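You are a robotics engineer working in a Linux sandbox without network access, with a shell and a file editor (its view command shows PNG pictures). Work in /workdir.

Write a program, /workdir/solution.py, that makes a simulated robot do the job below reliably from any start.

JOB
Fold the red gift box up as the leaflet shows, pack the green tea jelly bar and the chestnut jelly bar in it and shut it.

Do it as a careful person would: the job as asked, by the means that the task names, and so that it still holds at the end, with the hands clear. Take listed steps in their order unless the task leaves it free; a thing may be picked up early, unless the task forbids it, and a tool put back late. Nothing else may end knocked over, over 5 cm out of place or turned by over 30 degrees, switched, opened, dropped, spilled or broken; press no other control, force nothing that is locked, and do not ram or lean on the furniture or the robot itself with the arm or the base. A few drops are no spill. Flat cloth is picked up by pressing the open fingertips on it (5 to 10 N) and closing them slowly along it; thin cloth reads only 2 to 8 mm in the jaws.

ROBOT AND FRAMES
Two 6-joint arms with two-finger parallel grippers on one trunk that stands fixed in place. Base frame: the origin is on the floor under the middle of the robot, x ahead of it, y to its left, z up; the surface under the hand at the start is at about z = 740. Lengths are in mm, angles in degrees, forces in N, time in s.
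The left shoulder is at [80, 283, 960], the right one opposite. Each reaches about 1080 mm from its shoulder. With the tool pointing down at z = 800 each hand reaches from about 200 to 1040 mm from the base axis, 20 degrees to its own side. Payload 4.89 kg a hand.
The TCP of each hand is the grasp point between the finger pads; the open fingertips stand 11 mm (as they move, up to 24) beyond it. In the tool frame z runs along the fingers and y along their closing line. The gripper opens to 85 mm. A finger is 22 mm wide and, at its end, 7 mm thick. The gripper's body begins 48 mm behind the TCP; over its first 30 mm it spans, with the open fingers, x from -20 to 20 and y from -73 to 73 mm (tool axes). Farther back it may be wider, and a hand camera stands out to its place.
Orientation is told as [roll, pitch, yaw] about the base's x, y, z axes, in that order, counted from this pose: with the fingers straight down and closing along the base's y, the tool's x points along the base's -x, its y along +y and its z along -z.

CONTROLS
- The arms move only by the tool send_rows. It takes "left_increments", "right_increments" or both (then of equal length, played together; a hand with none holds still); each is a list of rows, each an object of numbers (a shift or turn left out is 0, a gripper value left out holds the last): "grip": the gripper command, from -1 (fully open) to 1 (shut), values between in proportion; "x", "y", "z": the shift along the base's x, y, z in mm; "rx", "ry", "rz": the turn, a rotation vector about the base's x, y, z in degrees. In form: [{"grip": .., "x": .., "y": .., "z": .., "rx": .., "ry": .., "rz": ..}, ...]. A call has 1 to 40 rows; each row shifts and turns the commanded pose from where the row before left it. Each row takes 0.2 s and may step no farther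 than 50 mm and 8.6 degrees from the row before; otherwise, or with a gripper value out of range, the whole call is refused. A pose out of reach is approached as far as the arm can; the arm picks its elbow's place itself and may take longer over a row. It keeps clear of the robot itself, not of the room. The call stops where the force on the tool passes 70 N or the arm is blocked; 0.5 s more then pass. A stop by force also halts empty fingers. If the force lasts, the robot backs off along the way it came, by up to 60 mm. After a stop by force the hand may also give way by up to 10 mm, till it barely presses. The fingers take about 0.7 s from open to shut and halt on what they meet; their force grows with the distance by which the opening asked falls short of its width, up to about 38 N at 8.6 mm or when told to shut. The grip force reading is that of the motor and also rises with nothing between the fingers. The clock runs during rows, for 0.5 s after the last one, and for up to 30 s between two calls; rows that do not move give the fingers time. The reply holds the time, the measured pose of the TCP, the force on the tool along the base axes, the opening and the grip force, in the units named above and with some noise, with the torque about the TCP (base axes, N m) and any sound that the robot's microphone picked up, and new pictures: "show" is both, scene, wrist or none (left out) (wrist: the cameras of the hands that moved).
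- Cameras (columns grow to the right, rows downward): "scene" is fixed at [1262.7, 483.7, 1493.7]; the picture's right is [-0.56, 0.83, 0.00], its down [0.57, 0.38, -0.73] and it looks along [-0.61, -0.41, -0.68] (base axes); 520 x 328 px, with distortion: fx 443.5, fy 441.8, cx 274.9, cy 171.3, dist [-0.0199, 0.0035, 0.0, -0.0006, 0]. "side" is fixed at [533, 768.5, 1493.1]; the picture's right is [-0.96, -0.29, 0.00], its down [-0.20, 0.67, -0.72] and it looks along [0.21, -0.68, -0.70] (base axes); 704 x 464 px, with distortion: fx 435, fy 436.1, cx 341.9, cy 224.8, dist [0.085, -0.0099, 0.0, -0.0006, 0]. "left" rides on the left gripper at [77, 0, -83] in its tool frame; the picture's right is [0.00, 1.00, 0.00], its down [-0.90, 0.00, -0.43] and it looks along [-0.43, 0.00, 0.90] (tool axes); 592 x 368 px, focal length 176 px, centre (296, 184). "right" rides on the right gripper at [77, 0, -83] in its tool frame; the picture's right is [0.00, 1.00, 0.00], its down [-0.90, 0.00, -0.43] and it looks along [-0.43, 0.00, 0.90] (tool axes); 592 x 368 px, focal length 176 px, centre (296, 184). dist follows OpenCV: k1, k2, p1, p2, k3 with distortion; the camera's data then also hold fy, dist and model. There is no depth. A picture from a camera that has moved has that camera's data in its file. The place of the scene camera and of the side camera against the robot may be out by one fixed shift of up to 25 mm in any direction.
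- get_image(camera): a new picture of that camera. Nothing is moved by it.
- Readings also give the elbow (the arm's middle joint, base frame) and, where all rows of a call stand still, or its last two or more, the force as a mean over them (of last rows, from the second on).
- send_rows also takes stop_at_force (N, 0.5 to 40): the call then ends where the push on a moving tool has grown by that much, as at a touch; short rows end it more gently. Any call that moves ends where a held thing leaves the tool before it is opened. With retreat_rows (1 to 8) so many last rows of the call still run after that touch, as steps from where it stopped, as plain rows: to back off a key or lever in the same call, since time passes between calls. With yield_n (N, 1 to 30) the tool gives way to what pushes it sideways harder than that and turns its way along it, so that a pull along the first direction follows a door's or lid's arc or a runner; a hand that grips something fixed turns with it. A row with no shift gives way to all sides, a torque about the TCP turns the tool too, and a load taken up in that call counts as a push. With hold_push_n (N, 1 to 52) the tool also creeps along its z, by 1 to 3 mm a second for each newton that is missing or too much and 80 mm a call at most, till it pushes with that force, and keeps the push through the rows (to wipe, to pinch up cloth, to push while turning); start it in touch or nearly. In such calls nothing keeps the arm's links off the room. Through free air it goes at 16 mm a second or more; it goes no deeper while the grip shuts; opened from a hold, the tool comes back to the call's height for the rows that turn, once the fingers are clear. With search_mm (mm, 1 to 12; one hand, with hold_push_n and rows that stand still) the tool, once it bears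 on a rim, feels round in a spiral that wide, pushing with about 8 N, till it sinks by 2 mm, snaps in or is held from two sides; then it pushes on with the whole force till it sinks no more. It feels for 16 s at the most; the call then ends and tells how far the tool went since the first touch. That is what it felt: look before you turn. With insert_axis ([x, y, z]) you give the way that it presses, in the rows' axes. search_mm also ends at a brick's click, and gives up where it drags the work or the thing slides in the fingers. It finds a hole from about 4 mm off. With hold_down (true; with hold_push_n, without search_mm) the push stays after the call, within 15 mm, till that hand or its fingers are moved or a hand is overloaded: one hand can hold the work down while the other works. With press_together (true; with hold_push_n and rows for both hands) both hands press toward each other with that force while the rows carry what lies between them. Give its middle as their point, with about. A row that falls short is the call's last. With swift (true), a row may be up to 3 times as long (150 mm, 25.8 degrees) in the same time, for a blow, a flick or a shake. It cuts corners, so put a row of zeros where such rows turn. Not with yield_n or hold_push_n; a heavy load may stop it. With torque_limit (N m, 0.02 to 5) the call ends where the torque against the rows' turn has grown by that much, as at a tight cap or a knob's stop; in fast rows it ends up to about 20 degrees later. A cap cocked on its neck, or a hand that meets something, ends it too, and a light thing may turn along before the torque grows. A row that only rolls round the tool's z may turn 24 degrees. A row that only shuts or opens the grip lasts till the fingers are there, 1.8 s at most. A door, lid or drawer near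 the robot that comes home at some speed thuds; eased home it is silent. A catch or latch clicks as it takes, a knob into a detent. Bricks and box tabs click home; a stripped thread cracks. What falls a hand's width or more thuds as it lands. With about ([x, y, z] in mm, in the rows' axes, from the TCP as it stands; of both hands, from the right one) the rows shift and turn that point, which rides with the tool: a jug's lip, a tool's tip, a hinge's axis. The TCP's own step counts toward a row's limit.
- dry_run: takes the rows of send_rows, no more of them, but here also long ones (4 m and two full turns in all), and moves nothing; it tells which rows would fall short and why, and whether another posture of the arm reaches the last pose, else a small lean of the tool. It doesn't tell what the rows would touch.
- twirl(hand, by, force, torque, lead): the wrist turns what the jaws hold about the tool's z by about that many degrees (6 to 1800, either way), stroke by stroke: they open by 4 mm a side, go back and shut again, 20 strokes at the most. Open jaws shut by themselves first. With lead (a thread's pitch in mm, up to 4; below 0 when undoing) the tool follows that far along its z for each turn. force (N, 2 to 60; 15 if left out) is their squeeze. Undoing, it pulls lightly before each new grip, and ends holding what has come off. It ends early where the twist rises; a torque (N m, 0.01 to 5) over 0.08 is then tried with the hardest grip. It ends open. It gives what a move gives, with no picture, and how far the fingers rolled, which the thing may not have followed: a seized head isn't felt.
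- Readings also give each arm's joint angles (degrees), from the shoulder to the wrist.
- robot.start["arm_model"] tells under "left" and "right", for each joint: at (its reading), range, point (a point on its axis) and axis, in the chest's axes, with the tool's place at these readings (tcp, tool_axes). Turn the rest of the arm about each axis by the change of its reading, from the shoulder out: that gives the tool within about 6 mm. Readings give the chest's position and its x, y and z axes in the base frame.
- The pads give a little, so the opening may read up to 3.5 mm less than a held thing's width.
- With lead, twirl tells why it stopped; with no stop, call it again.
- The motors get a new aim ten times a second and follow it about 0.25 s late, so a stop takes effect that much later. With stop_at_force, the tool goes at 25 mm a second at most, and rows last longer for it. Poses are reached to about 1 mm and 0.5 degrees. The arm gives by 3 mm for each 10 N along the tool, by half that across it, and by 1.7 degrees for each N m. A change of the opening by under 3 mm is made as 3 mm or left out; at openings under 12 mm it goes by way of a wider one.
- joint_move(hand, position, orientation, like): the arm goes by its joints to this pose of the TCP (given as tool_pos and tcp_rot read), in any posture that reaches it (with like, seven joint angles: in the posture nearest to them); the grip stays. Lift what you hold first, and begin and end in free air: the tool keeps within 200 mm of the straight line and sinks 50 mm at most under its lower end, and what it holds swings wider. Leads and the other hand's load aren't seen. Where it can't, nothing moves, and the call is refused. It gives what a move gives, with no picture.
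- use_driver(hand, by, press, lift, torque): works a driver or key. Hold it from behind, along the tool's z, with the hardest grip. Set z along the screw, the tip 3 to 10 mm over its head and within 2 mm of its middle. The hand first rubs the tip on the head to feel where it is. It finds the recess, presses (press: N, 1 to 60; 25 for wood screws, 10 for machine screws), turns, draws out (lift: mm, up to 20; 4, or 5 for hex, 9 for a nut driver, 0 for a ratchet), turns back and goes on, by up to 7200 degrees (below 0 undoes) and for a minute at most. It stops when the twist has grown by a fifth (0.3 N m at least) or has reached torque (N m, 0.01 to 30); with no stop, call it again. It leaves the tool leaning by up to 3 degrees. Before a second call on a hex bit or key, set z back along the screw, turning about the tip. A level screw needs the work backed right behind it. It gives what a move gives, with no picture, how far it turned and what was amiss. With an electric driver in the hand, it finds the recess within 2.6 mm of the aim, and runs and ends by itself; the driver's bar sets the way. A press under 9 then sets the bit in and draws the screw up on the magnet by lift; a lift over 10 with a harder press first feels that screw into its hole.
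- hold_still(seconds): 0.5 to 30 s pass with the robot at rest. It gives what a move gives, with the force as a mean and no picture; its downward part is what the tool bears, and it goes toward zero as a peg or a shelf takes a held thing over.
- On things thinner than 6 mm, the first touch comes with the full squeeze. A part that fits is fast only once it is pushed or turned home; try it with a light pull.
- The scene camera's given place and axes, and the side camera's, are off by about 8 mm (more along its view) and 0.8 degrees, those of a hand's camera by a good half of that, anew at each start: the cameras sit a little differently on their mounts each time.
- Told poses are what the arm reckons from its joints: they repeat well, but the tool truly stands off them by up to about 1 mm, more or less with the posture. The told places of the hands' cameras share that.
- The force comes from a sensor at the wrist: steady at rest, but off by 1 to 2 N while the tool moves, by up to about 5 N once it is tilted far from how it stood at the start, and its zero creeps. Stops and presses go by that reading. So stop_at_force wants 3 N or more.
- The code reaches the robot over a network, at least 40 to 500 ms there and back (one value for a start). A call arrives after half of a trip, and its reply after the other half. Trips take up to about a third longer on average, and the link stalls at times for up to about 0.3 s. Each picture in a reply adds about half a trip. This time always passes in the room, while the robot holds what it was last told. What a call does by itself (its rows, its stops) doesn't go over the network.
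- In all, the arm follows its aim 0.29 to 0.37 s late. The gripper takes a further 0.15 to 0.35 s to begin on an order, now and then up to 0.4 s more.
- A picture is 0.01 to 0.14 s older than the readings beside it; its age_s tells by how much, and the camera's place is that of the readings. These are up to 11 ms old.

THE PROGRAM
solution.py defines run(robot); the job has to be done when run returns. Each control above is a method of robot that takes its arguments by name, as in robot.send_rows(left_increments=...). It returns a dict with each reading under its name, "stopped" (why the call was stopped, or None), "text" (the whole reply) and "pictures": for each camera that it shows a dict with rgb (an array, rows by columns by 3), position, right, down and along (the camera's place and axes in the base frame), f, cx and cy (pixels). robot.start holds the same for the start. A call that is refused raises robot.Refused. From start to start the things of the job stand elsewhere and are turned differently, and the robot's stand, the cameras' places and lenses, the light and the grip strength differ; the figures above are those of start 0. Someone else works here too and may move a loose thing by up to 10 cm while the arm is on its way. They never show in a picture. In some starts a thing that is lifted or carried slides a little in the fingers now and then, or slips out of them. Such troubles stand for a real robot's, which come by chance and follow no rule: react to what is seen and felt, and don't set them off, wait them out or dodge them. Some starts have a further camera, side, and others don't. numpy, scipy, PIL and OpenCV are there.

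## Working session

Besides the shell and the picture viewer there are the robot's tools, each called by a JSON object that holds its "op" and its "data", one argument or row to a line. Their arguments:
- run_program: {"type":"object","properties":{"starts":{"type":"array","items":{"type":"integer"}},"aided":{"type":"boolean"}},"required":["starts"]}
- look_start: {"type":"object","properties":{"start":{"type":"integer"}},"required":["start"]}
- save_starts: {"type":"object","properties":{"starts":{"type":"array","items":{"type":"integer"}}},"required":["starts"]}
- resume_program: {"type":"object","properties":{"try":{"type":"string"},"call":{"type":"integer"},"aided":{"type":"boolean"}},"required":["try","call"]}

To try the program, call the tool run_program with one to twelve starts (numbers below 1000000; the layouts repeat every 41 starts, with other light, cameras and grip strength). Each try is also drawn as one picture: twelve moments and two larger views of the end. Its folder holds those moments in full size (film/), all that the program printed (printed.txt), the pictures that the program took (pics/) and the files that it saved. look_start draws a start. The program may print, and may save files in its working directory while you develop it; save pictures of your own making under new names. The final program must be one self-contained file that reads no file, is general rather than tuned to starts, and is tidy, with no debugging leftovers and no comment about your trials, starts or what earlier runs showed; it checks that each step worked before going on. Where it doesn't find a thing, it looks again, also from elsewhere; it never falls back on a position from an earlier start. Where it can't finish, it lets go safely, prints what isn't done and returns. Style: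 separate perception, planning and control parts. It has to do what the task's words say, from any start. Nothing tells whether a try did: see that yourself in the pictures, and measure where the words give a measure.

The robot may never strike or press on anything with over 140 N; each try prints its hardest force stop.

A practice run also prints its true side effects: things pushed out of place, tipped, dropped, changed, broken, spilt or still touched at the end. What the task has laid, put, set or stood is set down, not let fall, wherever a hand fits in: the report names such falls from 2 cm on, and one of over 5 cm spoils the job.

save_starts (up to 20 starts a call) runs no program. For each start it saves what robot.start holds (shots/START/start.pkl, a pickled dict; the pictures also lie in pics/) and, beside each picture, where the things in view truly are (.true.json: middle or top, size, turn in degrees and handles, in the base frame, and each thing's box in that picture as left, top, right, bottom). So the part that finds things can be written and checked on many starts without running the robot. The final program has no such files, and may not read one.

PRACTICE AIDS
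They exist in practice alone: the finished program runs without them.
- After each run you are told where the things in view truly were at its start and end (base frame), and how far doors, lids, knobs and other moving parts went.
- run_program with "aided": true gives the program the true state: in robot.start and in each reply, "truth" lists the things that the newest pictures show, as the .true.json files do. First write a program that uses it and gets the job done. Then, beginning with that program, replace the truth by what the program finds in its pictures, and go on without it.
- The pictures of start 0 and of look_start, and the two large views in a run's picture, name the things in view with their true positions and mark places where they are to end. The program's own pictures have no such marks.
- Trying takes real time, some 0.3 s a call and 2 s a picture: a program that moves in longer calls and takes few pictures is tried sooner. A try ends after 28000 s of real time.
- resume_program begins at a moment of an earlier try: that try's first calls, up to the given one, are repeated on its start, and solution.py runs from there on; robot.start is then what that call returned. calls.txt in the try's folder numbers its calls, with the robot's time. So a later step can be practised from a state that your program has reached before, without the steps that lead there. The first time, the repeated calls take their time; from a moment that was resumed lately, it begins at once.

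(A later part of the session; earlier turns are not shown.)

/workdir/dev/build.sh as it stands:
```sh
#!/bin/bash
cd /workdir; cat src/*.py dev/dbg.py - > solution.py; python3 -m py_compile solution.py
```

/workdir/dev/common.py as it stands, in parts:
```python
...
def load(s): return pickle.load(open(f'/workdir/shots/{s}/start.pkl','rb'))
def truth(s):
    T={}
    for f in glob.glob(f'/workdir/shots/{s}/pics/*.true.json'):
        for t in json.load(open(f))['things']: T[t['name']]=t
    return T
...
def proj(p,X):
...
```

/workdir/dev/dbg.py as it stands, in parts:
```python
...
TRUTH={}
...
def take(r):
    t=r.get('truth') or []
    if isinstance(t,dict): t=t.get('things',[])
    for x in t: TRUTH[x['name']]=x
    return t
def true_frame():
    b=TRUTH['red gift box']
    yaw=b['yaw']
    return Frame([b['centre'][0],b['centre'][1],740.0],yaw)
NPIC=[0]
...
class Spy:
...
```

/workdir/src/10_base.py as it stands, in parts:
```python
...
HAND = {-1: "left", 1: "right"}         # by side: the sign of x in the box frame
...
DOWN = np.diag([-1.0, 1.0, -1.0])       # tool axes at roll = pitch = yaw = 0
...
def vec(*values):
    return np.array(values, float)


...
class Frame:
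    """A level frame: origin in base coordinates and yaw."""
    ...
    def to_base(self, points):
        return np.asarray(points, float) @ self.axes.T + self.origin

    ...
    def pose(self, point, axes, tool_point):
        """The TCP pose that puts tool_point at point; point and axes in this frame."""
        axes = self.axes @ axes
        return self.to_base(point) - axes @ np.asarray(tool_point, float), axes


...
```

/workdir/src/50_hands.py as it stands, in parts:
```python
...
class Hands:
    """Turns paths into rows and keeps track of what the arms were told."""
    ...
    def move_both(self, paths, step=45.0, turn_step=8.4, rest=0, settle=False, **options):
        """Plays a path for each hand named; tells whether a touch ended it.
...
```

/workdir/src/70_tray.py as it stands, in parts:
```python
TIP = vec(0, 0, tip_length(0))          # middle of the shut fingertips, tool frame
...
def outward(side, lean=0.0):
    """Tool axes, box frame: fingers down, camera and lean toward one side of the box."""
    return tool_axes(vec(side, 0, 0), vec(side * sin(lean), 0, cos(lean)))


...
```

View /workdir/runs/036_start8/film.png

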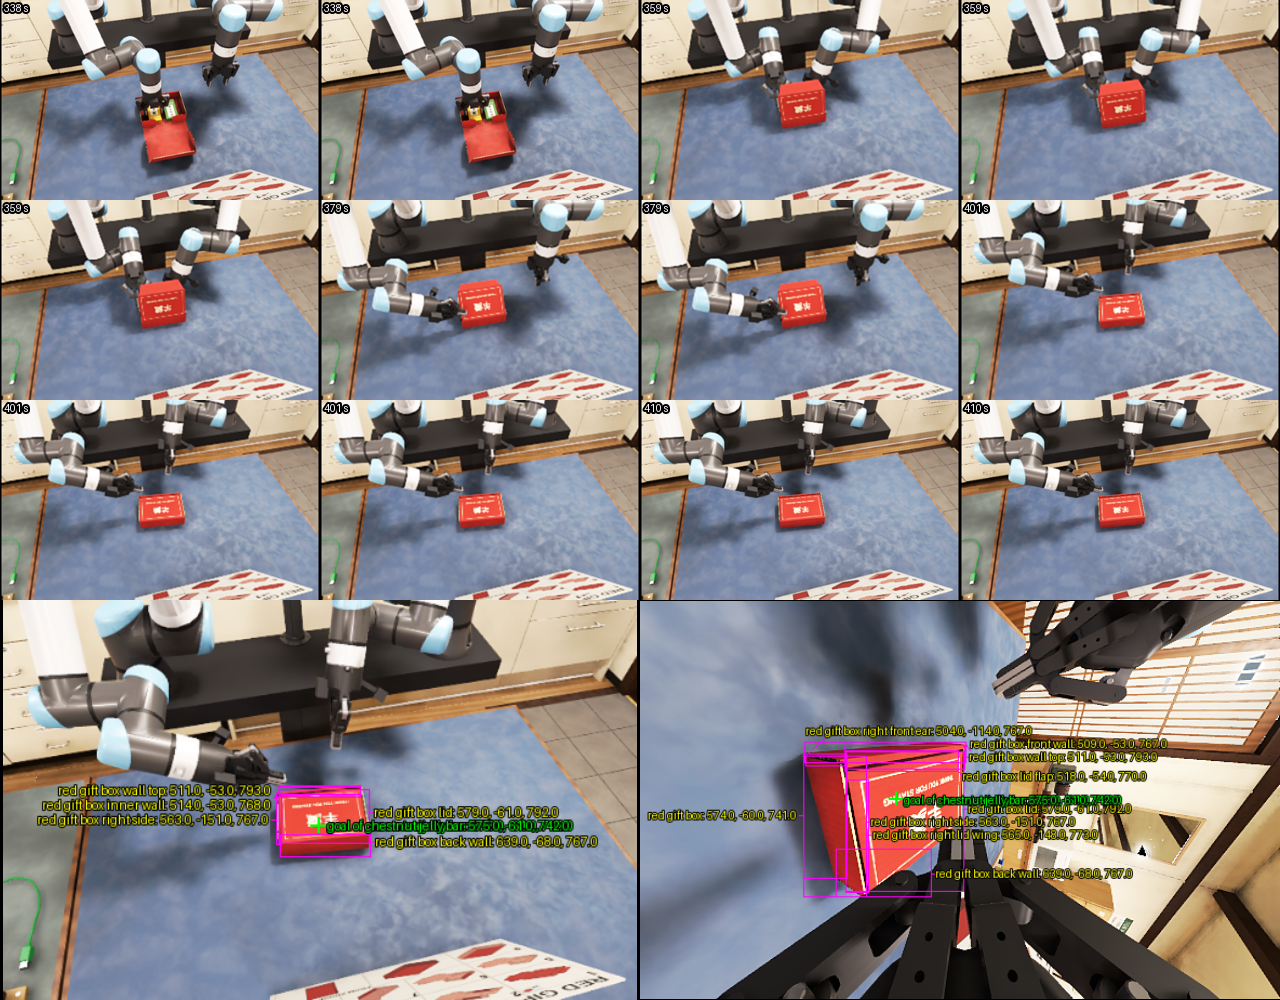

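```bash
cd /workdir; cp src/70_tray.py dev/70_tray_aided_v1.py; cat dev/common.py dev/mosaic.py; python3 - <<'E'
import sys; sys.path.insert(0,'dev')
from common import *
for s in range(40):
    t=truth(s); st=load(s)
    g=lambda n:(t[n]['centre'],t[n].get('yaw')) if n in t else None
    print(s,g('red gift box'),g('gift box leaflet'),g('green tea jelly bar'),g('chestnut jelly bar'),[k for k in t if 'gift box' not in k and 'jelly' not in k])
print(t['gift box leaflet']); print(st.keys()); print(st['pictures']['left'].keys())
E
```

```text
import pickle, json, glob, numpy as np, cv2
from PIL import Image
def load(s): return pickle.load(open(f'/workdir/shots/{s}/start.pkl','rb'))
def truth(s):
    T={}
    for f in glob.glob(f'/workdir/shots/{s}/pics/*.true.json'):
        for t in json.load(open(f))['things']: T[t['name']]=t
    return T
def rays(p,uv):
    uv=np.asarray(uv,float).reshape(-1,1,2)
    K=np.array([[p['f'],0,p['cx']],[0,p.get('fy',p['f']),p['cy']],[0,0,1]])
    n=cv2.undistortPoints(uv,K,np.asarray(p.get('dist',np.zeros(5)),float)).reshape(-1,2)
    return n[:,:1]*np.array(p['right'])+n[:,1:]*np.array(p['down'])+np.array(p['along'])
def onz(p,uv,z):
    r=rays(p,uv); o=np.array(p['position']); return o+r*((z-o[2])/r[:,2:])
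def proj(p,X):
    X=np.asarray(X,float).reshape(-1,3)-np.array(p['position'])
    c=np.stack([X@np.array(p['right']),X@np.array(p['down']),X@np.array(p['along'])],1)
    x=c[:,0]/c[:,2]; y=c[:,1]/c[:,2]
    d=p.get('dist')
    if d is not None:
        r2=x*x+y*y; k=1+d[0]*r2+d[1]*r2*r2
        x,y=x*k+2*d[2]*x*y+d[3]*(r2+2*x*x), y*k+d[2]*(r2+2*y*y)+2*d[3]*x*y
    return np.stack([x*p['f']+p['cx'],y*p.get('fy',p['f'])+p['cy']],1)
from common import *
T=truth(8); c=np.array([569,-59.]); a=np.radians(-91.8)
ex=np.array([np.cos(a),np.sin(a)]); ey=np.array([-ex[1],ex[0]])
S=3
us=np.arange(-160,160,1/S); vs=np.arange(300,-190,-1/S)
U,V=np.meshgrid(us,vs); P=np.concatenate([c+U[...,None]*ex+V[...,None]*ey,np.full(U.shape+(1,),741.6)],-1).reshape(-1,3)
ims=[]
for k in (1,3):
    p=pickle.load(open(f'../runs/004_start8/blank{k}.pkl','rb'))[0]
    uv=proj(p,P).reshape(U.shape+(2,)).astype('f4')-0.5
    im=cv2.remap(p['rgb'],uv[...,0],uv[...,1],cv2.INTER_CUBIC)
    for u in range(-160,160,20): cv2.putText(im,str(u),((u+160)*S-8,12),0,.35,(255,255,0)); 
    for v in range(-180,300,20): cv2.putText(im,str(v),(0,(300-v)*S+4),0,.35,(255,255,0))
    for u in range(-160,160,10):
        for v in range(-190,300,10): cv2.circle(im,((u+160)*S,(300-v)*S),1,(255,255,0) if u%50==0 or v%50==0 else (0,0,0),-1)
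    ims.append(im)
Image.fromarray(np.hstack(ims)).save('m1.png')
0 ([637.0, 124.0, 741.0], -113.0) None ([737.0, 449.0, 751.0], -138.0) ([839.0, -317.0, 751.0], -84.0) []
1 ([577.0, -79.0, 741.0], 119.0) None ([592.0, 279.0, 751.0], -162.0) ([812.0, -312.0, 751.0], 91.0) []
2 ([671.0, 177.0, 741.0], 145.0) None ([503.0, 429.0, 751.0], 132.0) ([753.0, -145.0, 751.0], -171.0) []
3 ([607.0, -129.0, 741.0], 16.0) None ([590.0, 303.0, 751.0], 134.0) ([511.0, -358.0, 751.0], -42.0) []
4 ([791.0, 100.0, 741.0], 93.0) None ([771.0, 308.0, 751.0], 107.0) ([803.0, -213.0, 751.0], -154.0) []
5 ([714.0, -118.0, 741.0], 114.0) None ([615.0, 281.0, 751.0], -61.0) ([753.0, -346.0, 751.0], -105.0) []
6 ([712.0, -41.0, 741.0], 66.0) None ([507.0, 234.0, 751.0], 106.0) ([665.0, -354.0, 751.0], -29.0) []
7 ([699.0, -117.0, 741.0], -17.0) None ([806.0, 291.0, 751.0], -22.0) ([863.0, -400.0, 751.0], 107.0) []
8 ([569.0, -59.0, 741.0], -92.0) None ([668.0, 280.0, 751.0], -47.0) ([671.0, -312.0, 751.0], 141.0) []
9 ([684.0, 161.0, 741.0], 135.0) None ([870.0, 488.0, 751.0], -130.0) ([778.0, -169.0, 751.0], 121.0) []
10 ([641.0, 70.0, 741.0], -135.0) None ([693.0, 382.0, 751.0], -134.0) ([732.0, -303.0, 751.0], 154.0) []
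11 ([633.0, -106.0, 741.0], -63.0) None ([752.0, 193.0, 751.0], -34.0) ([831.0, -411.0, 751.0], -174.0) []
12 ([728.0, 47.0, 741.0], 116.0) None ([823.0, 298.0, 751.0], -172.0) ([952.0, -231.0, 751.0], 1.0) []
13 ([805.0, -89.0, 741.0], -6.0) None ([847.0, 365.0, 751.0], -87.0) ([743.0, -345.0, 751.0], 71.0) []
14 ([749.0, 112.0, 741.0], -171.0) None ([803.0, 362.0, 751.0], 135.0) ([779.0, -350.0, 751.0], 103.0) ['green plug']
15 ([561.0, -88.0, 741.0], 115.0) None ([749.0, 269.0, 751.0], -110.0) ([702.0, -338.0, 751.0], -134.0) []
16 ([652.0, -103.0, 741.0], 175.0) None ([778.0, 272.0, 751.0], -6.0) ([565.0, -388.0, 753.0], -122.0) []
17 ([691.0, 18.0, 741.0], 119.0) None ([662.0, 312.0, 751.0], 49.0) ([600.0, -334.0, 751.0], 125.0) ['green plug']
18 ([751.0, -21.0, 741.0], 6.0) None ([624.0, 299.0, 751.0], -140.0) ([755.0, -274.0, 751.0], 103.0) []
19 ([721.0, 146.0, 741.0], 100.0) None ([813.0, 426.0, 751.0], -7.0) ([758.0, -68.0, 751.0], -157.0) []
20 ([832.0, -123.0, 741.0], 58.0) None ([759.0, 221.0, 751.0], -156.0) ([835.0, -398.0, 751.0], -157.0) []
21 ([788.0, -35.0, 741.0], 38.0) None ([688.0, 282.0, 751.0], 104.0) ([649.0, -288.0, 751.0], 174.0) []
22 ([651.0, -139.0, 741.0], -10.0) None ([726.0, 308.0, 751.0], -14.0) ([716.0, -414.0, 751.0], -20.0) ['green plug']
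23 ([588.0, -44.0, 741.0], 21.0) None ([537.0, 356.0, 751.0], 33.0) ([690.0, -316.0, 751.0], -154.0) []
24 ([822.0, 107.0, 741.0], 146.0) None ([810.0, 412.0, 751.0], -32.0) ([808.0, -269.0, 751.0], 24.0) []
25 ([749.0, -32.0, 741.0], 96.0) None ([897.0, 218.0, 751.0], 148.0) ([660.0, -280.0, 751.0], 87.0) []
26 ([664.0, 10.0, 741.0], -165.0) None ([809.0, 260.0, 751.0], -60.0) ([850.0, -279.0, 751.0], -167.0) []
27 ([787.0, -135.0, 741.0], 92.0) None ([666.0, 162.0, 751.0], -159.0) ([983.0, -408.0, 751.0], 154.0) []
28 ([723.0, -34.0, 741.0], -27.0) None ([669.0, 282.0, 751.0], -103.0) ([890.0, -278.0, 751.0], -5.0) []
29 ([605.0, -62.0, 741.0], -99.0) None ([733.0, 216.0, 751.0], 154.0) ([668.0, -427.0, 751.0], -31.0) []
30 ([746.0, 4.0, 741.0], 47.0) None ([758.0, 301.0, 751.0], 62.0) ([713.0, -286.0, 751.0], 172.0) []
31 ([682.0, 48.0, 741.0], 47.0) None ([771.0, 240.0, 751.0], 146.0) ([747.0, -274.0, 751.0], 178.0) []
32 ([761.0, -65.0, 741.0], 69.0) None ([937.0, 262.0, 751.0], 170.0) ([771.0, -404.0, 751.0], 87.0) ['green plug']
33 ([739.0, 4.0, 741.0], -80.0) None ([848.0, 332.0, 751.0], 82.0) ([858.0, -227.0, 751.0], 82.0) []
34 ([768.0, 172.0, 741.0], -125.0) None ([861.0, 371.0, 751.0], 119.0) ([855.0, -308.0, 751.0], 139.0) []
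35 ([789.0, -78.0, 741.0], 165.0) None ([681.0, 325.0, 751.0], 137.0) ([727.0, -337.0, 753.0], 178.0) []
36 ([650.0, -123.0, 741.0], -18.0) None ([716.0, 309.0, 751.0], 46.0) ([758.0, -353.0, 751.0], -42.0) []
37 ([736.0, -24.0, 741.0], -82.0) None ([752.0, 291.0, 751.0], 66.0) ([812.0, -282.0, 751.0], -137.0) []
38 ([791.0, -21.0, 741.0], 37.0) None ([911.0, 293.0, 751.0], 13.0) ([622.0, -242.0, 751.0], -127.0) []
39 ([745.0, -8.0, 741.0], -178.0) None ([807.0, 307.0, 751.0], 35.0) ([535.0, -218.0, 751.0], 72.0) []Traceback (most recent call last):
  File "<stdin>", line 7, in <module>
KeyError: 'gift box leaflet'
```

```bash
cd /workdir/dev; cat > ortho.py <<'E'
from common import *
import sys
def ortho(p,xs,ys,z=740):
    X,Y=np.meshgrid(xs,ys,indexing='ij'); P=np.stack([X,Y,np.full(X.shape,z)],-1).reshape(-1,3)
    uv=proj(p,P); d=(P-np.array(p['position']))@np.array(p['along']); uv[d<1]=-10
    uv=uv.reshape(X.shape+(2,)).astype('f4')-0.5
    return cv2.remap(p['rgb'],uv[...,0],uv[...,1],cv2.INTER_LINEAR)
if __name__=='__main__':
    a=int(sys.argv[1]); ims=[]
    for s in range(a,a+20):
        p=load(s)['pictures']; im=p['left']['rgb']; im=cv2.resize(im,None,fx=.62,fy=.62,interpolation=cv2.INTER_AREA); cv2.putText(im,str(s),(3,15),0,.6,(255,255,0),2); ims.append(im)
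    Image.fromarray(np.vstack([np.hstack(ims[i:i+4]) for i in range(0,20,4)])).save(sys.argv[2])
E
python3 ortho.py 0 m1.png; python3 ortho.py 20 m2.png; python3 -c "
from common import *
st=load(0); print(st.keys()); print({k:v for k,v in st['pictures']['left'].items() if k!='rgb'})
for s in range(0,40,5): print({k:v for k,v in load(s)['pictures']['right'].items() if k in ('f','fy','cx','cy','dist')}, load(s)['pictures']['right']['rgb'].shape)"
```

```text
dict_keys(['stopped', 'text', 'clock', 'left_tool_pos', 'left_tcp_rot', 'left_wrist_force', 'left_moment', 'left_finger_gap', 'left_grip_force', 'left_joint angles', 'left_elbow', 'right_tool_pos', 'right_tcp_rot', 'right_wrist_force', 'right_moment', 'right_finger_gap', 'right_grip_force', 'right_joint angles', 'right_elbow', 'chest position', 'chest axes', 'pictures', 'arm_model'])
{'position': array([ 575.8,  370.1, 1113.8]), 'right': array([3.e-04, 1.e+00, 7.e-04]), 'down': array([ 9.031e-01, -6.000e-04,  4.294e-01]), 'along': array([ 4.294e-01,  5.000e-04, -9.031e-01]), 'f': 176.1, 'cx': 296.0, 'cy': 184.0, 'age_s': 0.047}
{'f': 176.1, 'cx': 296.0, 'cy': 184.0} (368, 592, 3)
{'f': 176.1, 'cx': 296.0, 'cy': 184.0} (368, 592, 3)
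{'f': 176.1, 'cx': 296.0, 'cy': 184.0} (368, 592, 3)
{'f': 176.1, 'cx': 296.0, 'cy': 184.0} (368, 592, 3)
{'f': 176.1, 'cx': 296.0, 'cy': 184.0} (368, 592, 3)
{'f': 176.1, 'cx': 296.0, 'cy': 184.0} (368, 592, 3)
{'f': 176.1, 'cx': 296.0, 'cy': 184.0} (368, 592, 3)
{'f': 176.1, 'cx': 296.0, 'cy': 184.0} (368, 592, 3)
```

View /workdir/dev/m1.png

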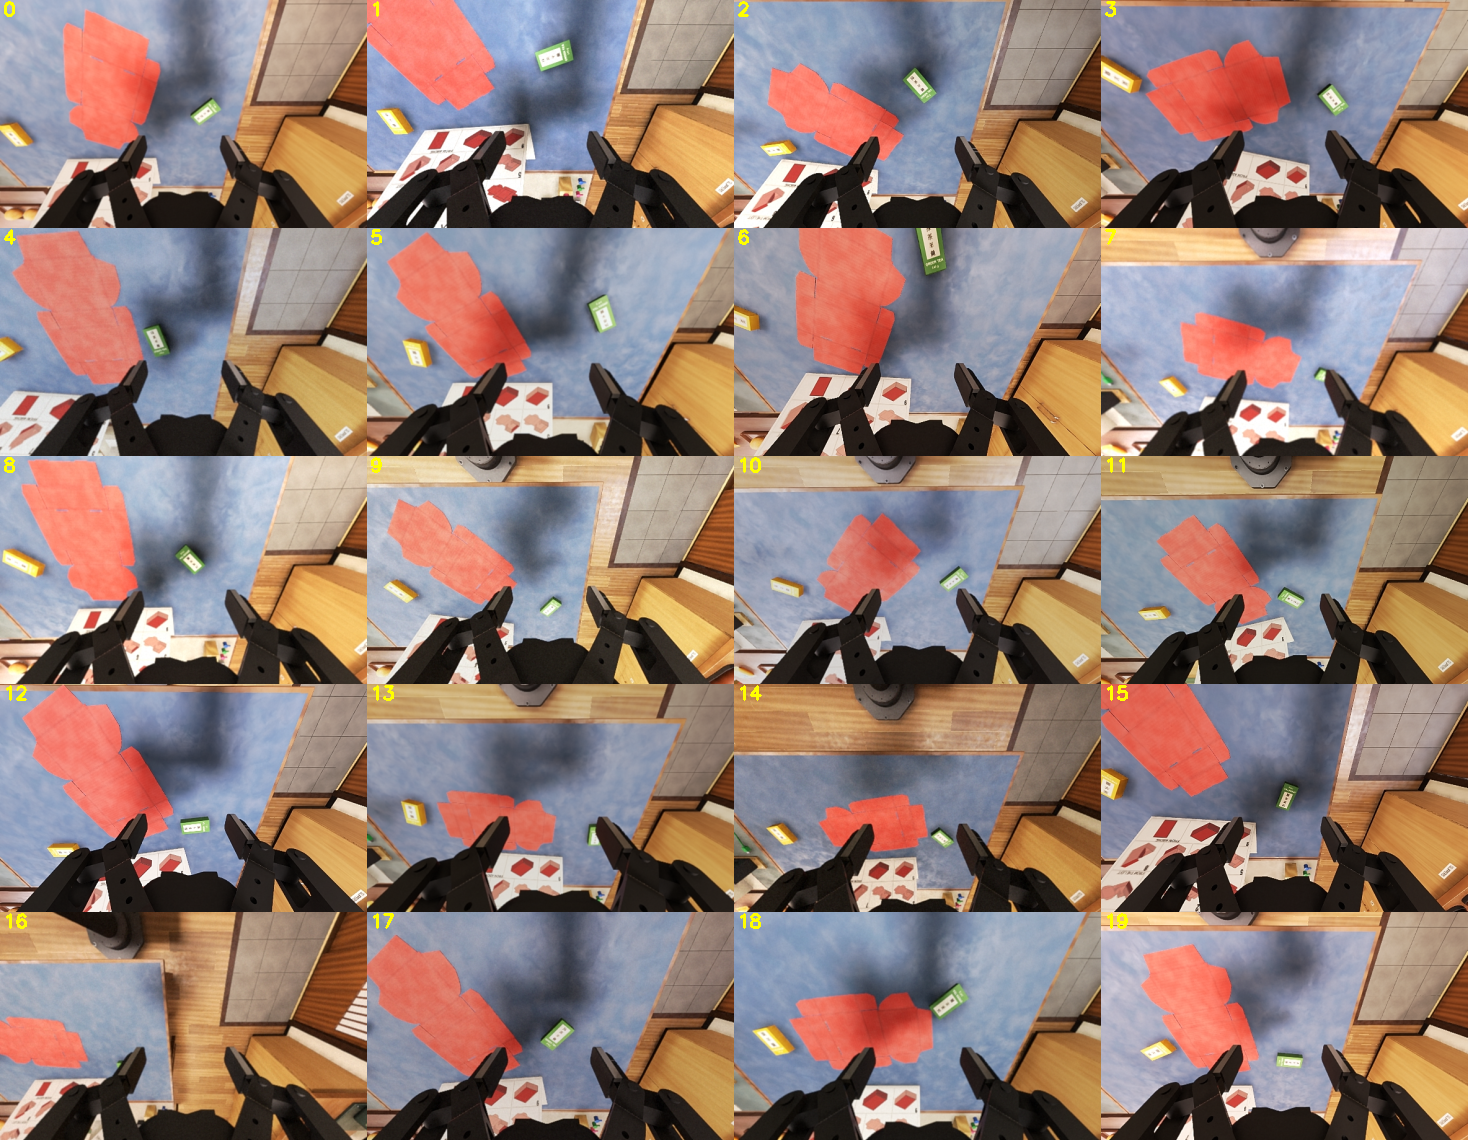

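View /workdir/dev/m2.png

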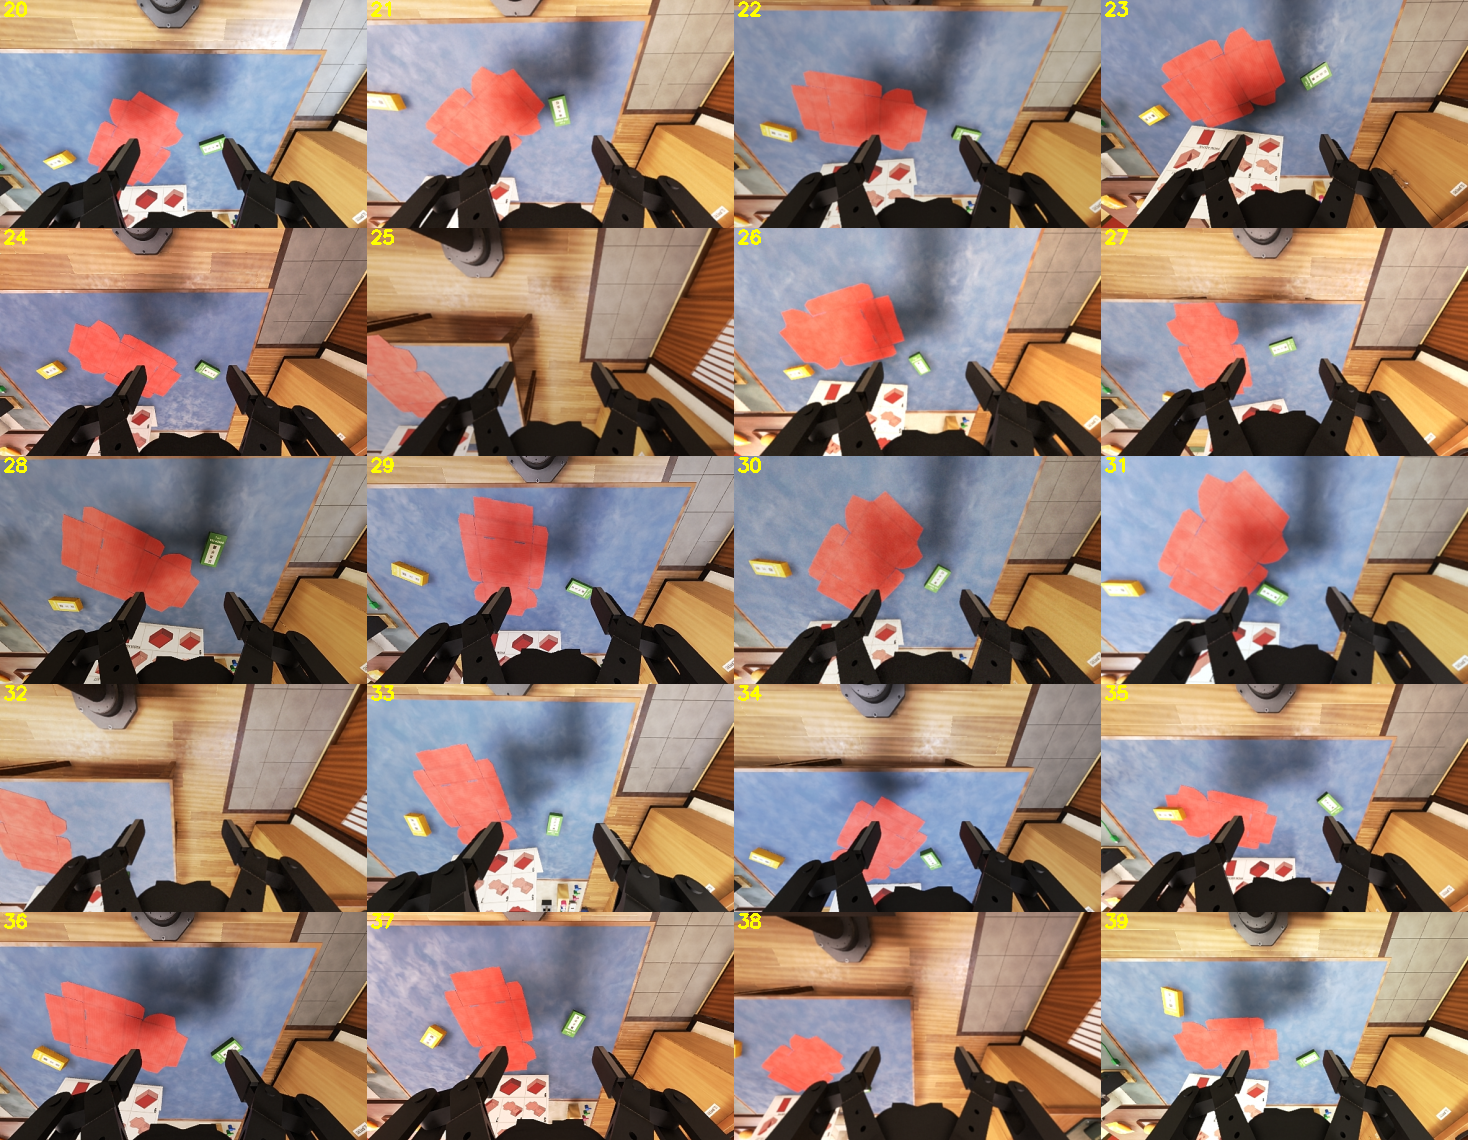

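```bash
cd /workdir; cat >> dev/dbg.py <<'E'
def keep(h,tag,extra=None):
    r=h.reply; take(r)
    NPIC[0]+=1
    pickle.dump(dict(pictures=r['pictures'],truth=dict(TRUTH),tag=tag,extra=extra),open(f'v{NPIC[0]:02d}_{tag}.pkl','wb'))
E
dev/build.sh <<'E'
def run(robot):
    h=Hands(Spy(robot))
    S={'left':1,'right':-1}
    h.move_both({k:[(vec(*h.aim[k][0][:2],1130),h.aim[k][1]),(vec(470,s*220,1130),DOWN,85)] for k,s in S.items()},settle=True,show='wrist'); keep(h,'a')
    h.move_both({k:[(vec(700,s*220,1130),DOWN,85)] for k,s in S.items()},settle=True,show='wrist'); keep(h,'b')
    b=true_frame(); c=b.to_base((0,55,0)); f=Frame((min(c[0],720),np.clip(c[1],-80,80),740),-90)
    h.move_both({HAND[s]:[f.pose((s*110,0,250),outward(s,22),TIP)+(85,)] for s in (-1,1)},settle=True,show='wrist'); keep(h,'c')
    print(h.reply['left_joint angles'],h.reply['right_joint angles'])
E
```

```text
(no output)
```

{"op": "run_program", "data": {
  "starts": [1,13,16,20,23,24,25,31,34,35],
  "aided": true
}}

```text
start 1: the program ran to its end; ended at 9 s after 3 calls; force stops 0; side effects: none; picture: runs/037_start1/film.png
truly, at the start (base frame, mm): red gift box middle [577.0, -79.0, 741.0], turned 119.0 degrees; green tea jelly bar middle [592.0, 279.0, 751.0], turned -162.0 degrees; red gift box inside top [576.0, -79.0, 742.0], turned 119.0 degrees; chestnut jelly bar middle [812.0, -312.0, 751.0], turned 91.0 degrees; red gift box left back ear middle [555.0, -224.0, 741.0], turned to 0.0 degrees (shut 90.0, open 0.0); red gift box left side middle [634.0, -181.0, 741.0], turned to -0.0 degrees (shut 90.0, open 0.0); red gift box left lid wing middle [470.0, -260.0, 741.0], turned to 0.0 degrees (shut 90.0, open 0.0); red gift box back wall middle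 [498.0, -122.0, 741.0], turned to -0.0 degrees (shut 90.0, open 0.0); red gift box lid middle [422.0, -164.0, 741.0], turned to 0.0 degrees (shut 90.0, open 0.0); red gift box left front ear middle [714.0, -137.0, 741.0], turned to -0.0 degrees (shut 90.0, open 0.0); red gift box lid flap middle [349.0, -204.0, 741.0], turned to -0.0 degrees (shut 90.0, open 0.0); red gift box front wall middle [657.0, -35.0, 741.0], turned to -0.0 degrees (shut 90.0, open 0.0); red gift box right front ear middle [602.0, 68.0, 741.0], turned to -0.0 degrees (shut 90.0, open 0.0); red gift box wall top middle [682.0, -21.0, 741.0], turned to -0.0 degrees (shut 90.0, open 0.0); red gift box right back ear middle [442.0, -19.0, 741.0], turned to 0.0 degrees (shut 90.0, open 0.0); red gift box right lid wing middle [367.0, -72.0, 741.0], turned to 0.0 degrees (shut 90.0, open 0.0)
truly, at the end (base frame, mm): red gift box middle [577.0, -79.0, 741.0], turned 119.0 degrees; green tea jelly bar middle [592.0, 279.0, 751.0], turned -162.0 degrees; red gift box inside top [576.0, -79.0, 742.0], turned 119.0 degrees; chestnut jelly bar middle [812.0, -312.0, 751.0], turned 91.0 degrees; red gift box right side middle [521.0, 24.0, 741.0], turned to -0.0 degrees (shut 90.0, open 0.0); red gift box left back ear middle [555.0, -224.0, 741.0], turned to 0.0 degrees (shut 90.0, open 0.0); red gift box right front ear middle [602.0, 68.0, 741.0], turned to -0.0 degrees (shut 90.0, open 0.0); red gift box back wall middle [498.0, -122.0, 741.0], turned to -0.0 degrees (shut 90.0, open 0.0); red gift box left lid wing middle [470.0, -260.0, 741.0], turned to 0.0 degrees (shut 90.0, open 0.0); red gift box right back ear middle [442.0, -19.0, 741.0], turned to 0.0 degrees (shut 90.0, open 0.0);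 red gift box left side middle [634.0, -181.0, 741.0], turned to -0.0 degrees (shut 90.0, open 0.0); red gift box lid middle [422.0, -164.0, 741.0], turned to 0.0 degrees (shut 90.0, open 0.0); red gift box front wall middle [657.0, -35.0, 741.0], turned to -0.0 degrees (shut 90.0, open 0.0); red gift box wall top middle [682.0, -21.0, 741.0], turned to -0.0 degrees (shut 90.0, open 0.0); red gift box lid flap middle [349.0, -204.0, 741.0], turned to -0.0 degrees (shut 90.0, open 0.0); red gift box inner wall middle [706.0, -8.0, 741.0], turned to -0.0 degrees (shut 90.0, open 0.0)
truly, parts that move: red gift box left back ear turns from 90 (shut) to 0 (open) degrees: 0 at the start, 0 to 0 on the way, 0 at the end; red gift box left side turns from 90 (shut) to 0 (open) degrees: -0 at the start, -0 to -0 on the way, -0 at the end; red gift box left lid wing turns from 90 (shut) to 0 (open) degrees: 0 at the start, 0 to 0 on the way, 0 at the end; red gift box back wall turns from 90 (shut) to 0 (open) degrees: -0 at the start, -0 to -0 on the way, -0 at the end; red gift box lid turns from 90 (shut) to 0 (open) degrees: 0 at the start, 0 to 0 on the way, 0 at the end; red gift box left front ear turns from 90 (shut) to 0 (open) degrees: -0 at the start, -0 to -0 on the way, -0 at the end; red gift box lid flap turns from 90 (shut) to 0 (open) degrees: -0 at the start, -0 to -0 on the way, -0 at the end; red gift box front wall turns from 90 (shut) to 0 (open) degrees: -0 at the start, -0 to -0 on the way, -0 at the end
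[17.6, 10.1, 0.0, 103.1, 120.5, 68.8, -70.6] [-0.5, 0.6, 0.0, 111.6, 112.3, 67.9, -90.4]

start 13: the program ran to its end; ended at 9 s after 3 calls; force stops 0; side effects: none; picture: runs/037_start13/film.png
truly, at the start (base frame, mm): red gift box middle [805.0, -89.0, 741.0], turned -6.0 degrees; green tea jelly bar middle [847.0, 365.0, 751.0], turned -87.0 degrees; red gift box inside top [805.0, -88.0, 742.0], turned -6.0 degrees; chestnut jelly bar middle [743.0, -345.0, 751.0], turned 71.0 degrees; red gift box left front ear middle [680.0, -169.0, 741.0], turned to -0.0 degrees (shut 90.0, open 0.0); red gift box inner wall middle [790.0, -236.0, 741.0], turned to -0.0 degrees (shut 90.0, open 0.0); red gift box wall top middle [793.0, -208.0, 741.0], turned to -0.0 degrees (shut 90.0, open 0.0); red gift box front wall middle [796.0, -180.0, 741.0], turned to -0.0 degrees (shut 90.0, open 0.0); red gift box left side middle [688.0, -78.0, 741.0], turned to -0.0 degrees (shut 90.0, open 0.0); red gift box left lid wing middle [716.0, 101.0, 741.0], turned to 0.0 degrees (shut 90.0, open 0.0); red gift box left back ear middle [697.0, 12.0, 741.0], turned to 0.0 degrees (shut 90.0, open 0.0); red gift box lid flap middle [830.0, 170.0, 741.0], turned to -0.0 degrees (shut 90.0, open 0.0); red gift box right front ear middle [912.0, -192.0, 741.0], turned to -0.0 degrees (shut 90.0, open 0.0); red gift box lid middle [822.0, 88.0, 741.0], turned to 0.0 degrees (shut 90.0, open 0.0); red gift box back wall middle [814.0, 1.0, 741.0], turned to -0.0 degrees (shut 90.0, open 0.0); red gift box right side middle [921.0, -101.0, 741.0], turned to -0.0 degrees (shut 90.0, open 0.0)
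truly, at the end (base frame, mm): red gift box middle [805.0, -89.0, 741.0], turned -6.0 degrees; green tea jelly bar middle [847.0, 365.0, 751.0], turned -87.0 degrees; red gift box inside top [805.0, -88.0, 742.0], turned -6.0 degrees; chestnut jelly bar middle [743.0, -345.0, 751.0], turned 71.0 degrees; red gift box left lid wing middle [716.0, 101.0, 741.0], turned to 0.0 degrees (shut 90.0, open 0.0); red gift box left front ear middle [680.0, -169.0, 741.0], turned to -0.0 degrees (shut 90.0, open 0.0); red gift box left back ear middle [697.0, 12.0, 741.0], turned to 0.0 degrees (shut 90.0, open 0.0); red gift box front wall middle [796.0, -180.0, 741.0], turned to -0.0 degrees (shut 90.0, open 0.0); red gift box left side middle [688.0, -78.0, 741.0], turned to -0.0 degrees (shut 90.0, open 0.0); red gift box wall top middle [793.0, -208.0, 741.0], turned to -0.0 degrees (shut 90.0, open 0.0); red gift box lid middle [822.0, 88.0, 741.0], turned to 0.0 degrees (shut 90.0, open 0.0); red gift box inner wall middle [790.0, -236.0, 741.0], turned to -0.0 degrees (shut 90.0, open 0.0); red gift box back wall middle [814.0, 1.0, 741.0], turned to -0.0 degrees (shut 90.0, open 0.0); red gift box lid flap middle [830.0, 170.0, 741.0], turned to -0.0 degrees (shut 90.0, open 0.0); red gift box right front ear middle [912.0, -192.0, 741.0], turned to -0.0 degrees (shut 90.0, open 0.0); red gift box right side middle [921.0, -101.0, 741.0], turned to -0.0 degrees (shut 90.0, open 0.0)
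truly, parts that move: red gift box left front ear turns from 90 (shut) to 0 (open) degrees: -0 at the start, -0 to -0 on the way, -0 at the end; red gift box inner wall turns from 90 (shut) to 0 (open) degrees: -0 at the start, -0 to -0 on the way, -0 at the end; red gift box wall top turns from 90 (shut) to 0 (open) degrees: -0 at the start, -0 to -0 on the way, -0 at the end; red gift box front wall turns from 90 (shut) to 0 (open) degrees: -0 at the start, -0 to -0 on the way, -0 at the end; red gift box left side turns from 90 (shut) to 0 (open) degrees: -0 at the start, -0 to -0 on the way, -0 at the end; red gift box left lid wing turns from 90 (shut) to 0 (open) degrees: 0 at the start, 0 to 0 on the way, 0 at the end; red gift box left back ear turns from 90 (shut) to 0 (open) degrees: 0 at the start, 0 to 0 on the way, 0 at the end; red gift box lid flap turns from 90 (shut) to 0 (open) degrees: -0 at the start, -0 to -0 on the way, -0 at the end
[9.2, 29.7, 0.0, 75.1, 108.7, 68.1, -79.8] [3.7, 26.9, 0.0, 78.7, 107.1, 68.2, -85.8]

start 16: the program ran to its end; ended at 9 s after 3 calls; force stops 0; side effects: none; picture: runs/037_start16/film.png
truly, at the start (base frame, mm): red gift box middle [652.0, -103.0, 741.0], turned 175.0 degrees; green tea jelly bar middle [778.0, 272.0, 751.0], turned -6.0 degrees; red gift box inside top [652.0, -104.0, 742.0], turned 175.0 degrees; chestnut jelly bar middle [565.0, -388.0, 753.0], turned -122.0 degrees; red gift box lid middle [636.0, -280.0, 741.0], turned to 0.0 degrees (shut 90.0, open 0.0); red gift box lid flap middle [628.0, -363.0, 741.0], turned to -0.1 degrees (shut 90.0, open 0.0); red gift box back wall middle [644.0, -194.0, 741.0], turned to -0.0 degrees (shut 90.0, open 0.0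); red gift box left lid wing middle [742.0, -294.0, 741.0], turned to 0.0 degrees (shut 90.0, open 0.0); red gift box right lid wing middle [529.0, -274.0, 741.0], turned to 0.0 degrees (shut 90.0, open 0.0); red gift box left back ear middle [760.0, -204.0, 741.0], turned to 0.0 degrees (shut 90.0, open 0.0); red gift box right back ear middle [528.0, -182.0, 741.0], turned to 0.0 degrees (shut 90.0, open 0.0); red gift box left side middle [769.0, -114.0, 741.0], turned to -0.0 degrees (shut 90.0, open 0.0); red gift box right side middle [536.0, -92.0, 741.0], turned to 0.0 degrees (shut 90.0, open 0.0); red gift box front wall middle [661.0, -13.0, 741.0], turned to -0.0 degrees (shut 90.0, open 0.0); red gift box left front ear middle [777.0, -23.0, 741.0], turned to -0.0 degrees (shut 90.0, open 0.0); red gift box right front ear middle [545.0, -1.0, 741.0], turned to 0.0 degrees (shut 90.0, open 0.0)
truly, at the end (base frame, mm): red gift box middle [652.0, -103.0, 741.0], turned 175.0 degrees; green tea jelly bar middle [778.0, 272.0, 751.0], turned -6.0 degrees; red gift box inside top [652.0, -104.0, 742.0], turned 175.0 degrees; chestnut jelly bar middle [565.0, -388.0, 753.0], turned -122.0 degrees; red gift box back wall middle [644.0, -194.0, 741.0], turned to -0.0 degrees (shut 90.0, open 0.0); red gift box inner wall middle [666.0, 43.0, 741.0], turned to -0.0 degrees (shut 90.0, open 0.0); red gift box wall top middle [664.0, 15.0, 741.0], turned to -0.0 degrees (shut 90.0, open 0.0); red gift box front wall middle [661.0, -13.0, 741.0], turned to -0.0 degrees (shut 90.0, open 0.0); red gift box lid middle [636.0, -280.0, 741.0], turned to 0.0 degrees (shut 90.0, open 0.0); red gift box right front ear middle [545.0, -1.0, 741.0], turned to 0.0 degrees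 (shut 90.0, open 0.0); red gift box left back ear middle [760.0, -204.0, 741.0], turned to 0.0 degrees (shut 90.0, open 0.0); red gift box right back ear middle [528.0, -182.0, 741.0], turned to 0.0 degrees (shut 90.0, open 0.0); red gift box left lid wing middle [742.0, -294.0, 741.0], turned to 0.0 degrees (shut 90.0, open 0.0); red gift box right lid wing middle [529.0, -274.0, 741.0], turned to 0.0 degrees (shut 90.0, open 0.0); red gift box left front ear middle [777.0, -23.0, 741.0], turned to -0.0 degrees (shut 90.0, open 0.0); red gift box left side middle [769.0, -114.0, 741.0], turned to -0.0 degrees (shut 90.0, open 0.0)
truly, parts that move: red gift box lid turns from 90 (shut) to 0 (open) degrees: 0 at the start, 0 to 0 on the way, 0 at the end; red gift box lid flap turns from 90 (shut) to 0 (open) degrees: -0.1 at the start, -0.1 to -0.1 on the way, -0.1 at the end; red gift box back wall turns from 90 (shut) to 0 (open) degrees: -0 at the start, -0 to -0 on the way, -0 at the end; red gift box left lid wing turns from 90 (shut) to 0 (open) degrees: 0 at the start, 0 to 0 on the way, 0 at the end; red gift box right lid wing turns from 90 (shut) to 0 (open) degrees: 0 at the start, 0 to 0 on the way, 0 at the end; red gift box left back ear turns from 90 (shut) to 0 (open) degrees: 0 at the start, 0 to 0 on the way, 0 at the end; red gift box right back ear turns from 90 (shut) to 0 (open) degrees: 0 at the start, 0 to 0 on the way, 0 at the end; red gift box left side turns from 90 (shut) to 0 (open) degrees: -0 at the start, -0 to -0 on the way, -0 at the end
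[14.5, 23.4, 0.0, 84.9, 114.1, 68.8, -74.6] [-0.3, 15.9, 0.0, 93.8, 109.6, 68.0, -90.4]

start 20: the program ran to its end; ended at 10 s after 3 calls; force stops 0; side effects: none; picture: runs/037_start20/film.png
truly, at the start (base frame, mm): red gift box middle [832.0, -123.0, 741.0], turned 58.0 degrees; green tea jelly bar middle [759.0, 221.0, 751.0], turned -156.0 degrees; red gift box inside top [831.0, -122.0, 742.0], turned 58.0 degrees; chestnut jelly bar middle [835.0, -398.0, 751.0], turned -157.0 degrees; red gift box lid flap middle [612.0, 17.0, 741.0], turned to -0.0 degrees (shut 90.0, open 0.0); red gift box lid middle [682.0, -28.0, 741.0], turned to 0.0 degrees (shut 90.0, open 0.0); red gift box right lid wing middle [737.0, 65.0, 741.0], turned to 0.0 degrees (shut 90.0, open 0.0); red gift box left side middle [770.0, -222.0, 741.0], turned to -0.0 degrees (shut 90.0, open 0.0); red gift box left back ear middle [694.0, -173.0, 741.0], turned to 0.0 degrees (shut 90.0, open 0.0); red gift box left lid wing middle [622.0, -116.0, 741.0], turned to 0.0 degrees (shut 90.0, open 0.0); red gift box left front ear middle [847.0, -270.0, 741.0], turned to -0.0 degrees (shut 90.0, open 0.0); red gift box back wall middle [756.0, -74.0, 741.0], turned to -0.0 degrees (shut 90.0, open 0.0); red gift box right back ear middle [819.0, 24.0, 741.0], turned to 0.0 degrees (shut 90.0, open 0.0); red gift box front wall middle [909.0, -171.0, 741.0], turned to -0.0 degrees (shut 90.0, open 0.0); red gift box wall top middle [933.0, -186.0, 741.0], turned to -0.0 degrees (shut 90.0, open 0.0)
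truly, at the end (base frame, mm): red gift box middle [832.0, -123.0, 741.0], turned 58.0 degrees; green tea jelly bar middle [759.0, 221.0, 751.0], turned -156.0 degrees; red gift box inside top [831.0, -122.0, 742.0], turned 58.0 degrees; chestnut jelly bar middle [835.0, -398.0, 751.0], turned -157.0 degrees; red gift box left back ear middle [694.0, -173.0, 741.0], turned to 0.0 degrees (shut 90.0, open 0.0); red gift box right lid wing middle [737.0, 65.0, 741.0], turned to 0.0 degrees (shut 90.0, open 0.0); red gift box left side middle [770.0, -222.0, 741.0], turned to -0.0 degrees (shut 90.0, open 0.0); red gift box lid middle [682.0, -28.0, 741.0], turned to 0.0 degrees (shut 90.0, open 0.0); red gift box right back ear middle [819.0, 24.0, 741.0], turned to 0.0 degrees (shut 90.0, open 0.0); red gift box lid flap middle [612.0, 17.0, 741.0], turned to -0.0 degrees (shut 90.0, open 0.0); red gift box back wall middle [756.0, -74.0, 741.0], turned to -0.0 degrees (shut 90.0, open 0.0); red gift box left lid wing middle [622.0, -116.0, 741.0], turned to 0.0 degrees (shut 90.0, open 0.0); red gift box left front ear middle [847.0, -270.0, 741.0], turned to -0.0 degrees (shut 90.0, open 0.0); red gift box right side middle [895.0, -24.0, 741.0], turned to -0.0 degrees (shut 90.0, open 0.0); red gift box front wall middle [909.0, -171.0, 741.0], turned to -0.0 degrees (shut 90.0, open 0.0); red gift box wall top middle [933.0, -186.0, 741.0], turned to -0.0 degrees (shut 90.0, open 0.0)
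truly, parts that move: red gift box lid flap turns from 90 (shut) to 0 (open) degrees: -0 at the start, -0 to -0 on the way, -0 at the end; red gift box lid turns from 90 (shut) to 0 (open) degrees: 0 at the start, 0 to 0 on the way, 0 at the end; red gift box right lid wing turns from 90 (shut) to 0 (open) degrees: 0 at the start, 0 to 0 on the way, 0 at the end; red gift box left side turns from 90 (shut) to 0 (open) degrees: -0 at the start, -0 to -0 on the way, -0 at the end; red gift box left back ear turns from 90 (shut) to 0 (open) degrees: 0 at the start, 0 to 0 on the way, 0 at the end; red gift box left lid wing turns from 90 (shut) to 0 (open) degrees: 0 at the start, 0 to 0 on the way, 0 at the end; red gift box left front ear turns from 90 (shut) to 0 (open) degrees: -0 at the start, -0 to -0 on the way, -0 at the end; red gift box back wall turns from 90 (shut) to 0 (open) degrees: -0 at the start, -0 to -0 on the way, -0 at the end
[13.1, 32.4, 0.0, 71.1, 108.6, 68.7, -75.9] [-0.3, 25.7, 0.0, 80.1, 105.3, 68.1, -90.2]

start 23: the program ran to its end; ended at 8 s after 3 calls; force stops 0; side effects: none; picture: runs/037_start23/film.png
truly, at the start (base frame, mm): red gift box middle [588.0, -44.0, 741.0], turned 21.0 degrees; green tea jelly bar middle [537.0, 356.0, 751.0], turned 33.0 degrees; red gift box inside top [588.0, -43.0, 742.0], turned 21.0 degrees; chestnut jelly bar middle [690.0, -316.0, 751.0], turned -154.0 degrees; red gift box inner wall middle [640.0, -182.0, 741.0], turned to -0.0 degrees (shut 90.0, open 0.0); red gift box left front ear middle [511.0, -171.0, 741.0], turned to -0.0 degrees (shut 90.0, open 0.0); red gift box wall top middle [630.0, -156.0, 741.0], turned to -0.0 degrees (shut 90.0, open 0.0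); red gift box front wall middle [620.0, -129.0, 741.0], turned to -0.0 degrees (shut 90.0, open 0.0); red gift box lid flap middle [496.0, 200.0, 741.0], turned to -0.0 degrees (shut 90.0, open 0.0); red gift box right lid wing middle [625.0, 163.0, 741.0], turned to 0.0 degrees (shut 90.0, open 0.0); red gift box left side middle [478.0, -86.0, 741.0], turned to -0.0 degrees (shut 90.0, open 0.0); red gift box lid middle [525.0, 122.0, 741.0], turned to 0.0 degrees (shut 90.0, open 0.0); red gift box right front ear middle [730.0, -89.0, 741.0], turned to -0.0 degrees (shut 90.0, open 0.0); red gift box right back ear middle [666.0, 81.0, 741.0], turned to 0.0 degrees (shut 90.0, open 0.0); red gift box back wall middle [556.0, 41.0, 741.0], turned to -0.0 degrees (shut 90.0, open 0.0); red gift box left lid wing middle [424.0, 87.0, 741.0], turned to 0.0 degrees (shut 90.0, open 0.0)
truly, at the end (base frame, mm): red gift box middle [588.0, -44.0, 741.0], turned 21.0 degrees; green tea jelly bar middle [537.0, 356.0, 751.0], turned 33.0 degrees; red gift box inside top [588.0, -43.0, 742.0], turned 21.0 degrees; chestnut jelly bar middle [690.0, -316.0, 751.0], turned -154.0 degrees; red gift box lid middle [525.0, 122.0, 741.0], turned to 0.0 degrees (shut 90.0, open 0.0); red gift box front wall middle [620.0, -129.0, 741.0], turned to -0.0 degrees (shut 90.0, open 0.0); red gift box right lid wing middle [625.0, 163.0, 741.0], turned to 0.0 degrees (shut 90.0, open 0.0); red gift box wall top middle [630.0, -156.0, 741.0], turned to -0.0 degrees (shut 90.0, open 0.0); red gift box left front ear middle [511.0, -171.0, 741.0], turned to -0.0 degrees (shut 90.0, open 0.0); red gift box back wall middle [556.0, 41.0, 741.0], turned to -0.0 degrees (shut 90.0, open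 0.0); red gift box left side middle [478.0, -86.0, 741.0], turned to -0.0 degrees (shut 90.0, open 0.0); red gift box inner wall middle [640.0, -182.0, 741.0], turned to -0.0 degrees (shut 90.0, open 0.0); red gift box lid flap middle [496.0, 200.0, 741.0], turned to -0.0 degrees (shut 90.0, open 0.0); red gift box right back ear middle [666.0, 81.0, 741.0], turned to 0.0 degrees (shut 90.0, open 0.0); red gift box left lid wing middle [424.0, 87.0, 741.0], turned to 0.0 degrees (shut 90.0, open 0.0); red gift box right front ear middle [730.0, -89.0, 741.0], turned to -0.0 degrees (shut 90.0, open 0.0)
truly, parts that move: red gift box inner wall turns from 90 (shut) to 0 (open) degrees: -0 at the start, -0 to -0 on the way, -0 at the end; red gift box left front ear turns from 90 (shut) to 0 (open) degrees: -0 at the start, -0 to -0 on the way, -0 at the end; red gift box wall top turns from 90 (shut) to 0 (open) degrees: -0 at the start, -0 to -0 on the way, -0 at the end; red gift box front wall turns from 90 (shut) to 0 (open) degrees: -0 at the start, -0 to -0 on the way, -0 at the end; red gift box lid flap turns from 90 (shut) to 0 (open) degrees: -0 at the start, -0 to -0 on the way, -0 at the end; red gift box right lid wing turns from 90 (shut) to 0 (open) degrees: 0 at the start, 0 to 0 on the way, 0 at the end; red gift box left side turns from 90 (shut) to 0 (open) degrees: -0 at the start, -0 to -0 on the way, -0 at the end; red gift box lid turns from 90 (shut) to 0 (open) degrees: 0 at the start, 0 to 0 on the way, 0 at the end
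[7.6, 9.3, 0.0, 102.6, 114.5, 68.2, -81.9] [9.0, 9.9, 0.0, 102.4, 116.1, 68.3, -80.1]

start 24: the program ran to its end; ended at 10 s after 3 calls; force stops 0; side effects: none; picture: runs/037_start24/film.png
truly, at the start (base frame, mm): red gift box middle [822.0, 107.0, 741.0], turned 146.0 degrees; green tea jelly bar middle [810.0, 412.0, 751.0], turned -32.0 degrees; red gift box inside top [821.0, 106.0, 742.0], turned 146.0 degrees; chestnut jelly bar middle [808.0, -269.0, 751.0], turned 24.0 degrees; red gift box lid flap middle [676.0, -109.0, 741.0], turned to -0.0 degrees (shut 90.0, open 0.0); red gift box left lid wing middle [809.0, -103.0, 741.0], turned to 0.0 degrees (shut 90.0, open 0.0); red gift box lid middle [722.0, -40.0, 741.0], turned to 0.0 degrees (shut 90.0, open 0.0); red gift box right side middle [725.0, 173.0, 741.0], turned to -0.0 degrees (shut 90.0, open 0.0); red gift box right front ear middle [777.0, 248.0, 741.0], turned to -0.0 degrees (shut 90.0, open 0.0); red gift box right lid wing middle [632.0, 17.0, 741.0], turned to 0.0 degrees (shut 90.0, open 0.0); red gift box right back ear middle [675.0, 98.0, 741.0], turned to 0.0 degrees (shut 90.0, open 0.0); red gift box left back ear middle [868.0, -33.0, 741.0], turned to 0.0 degrees (shut 90.0, open 0.0); red gift box back wall middle [771.0, 32.0, 741.0], turned to -0.0 degrees (shut 90.0, open 0.0)
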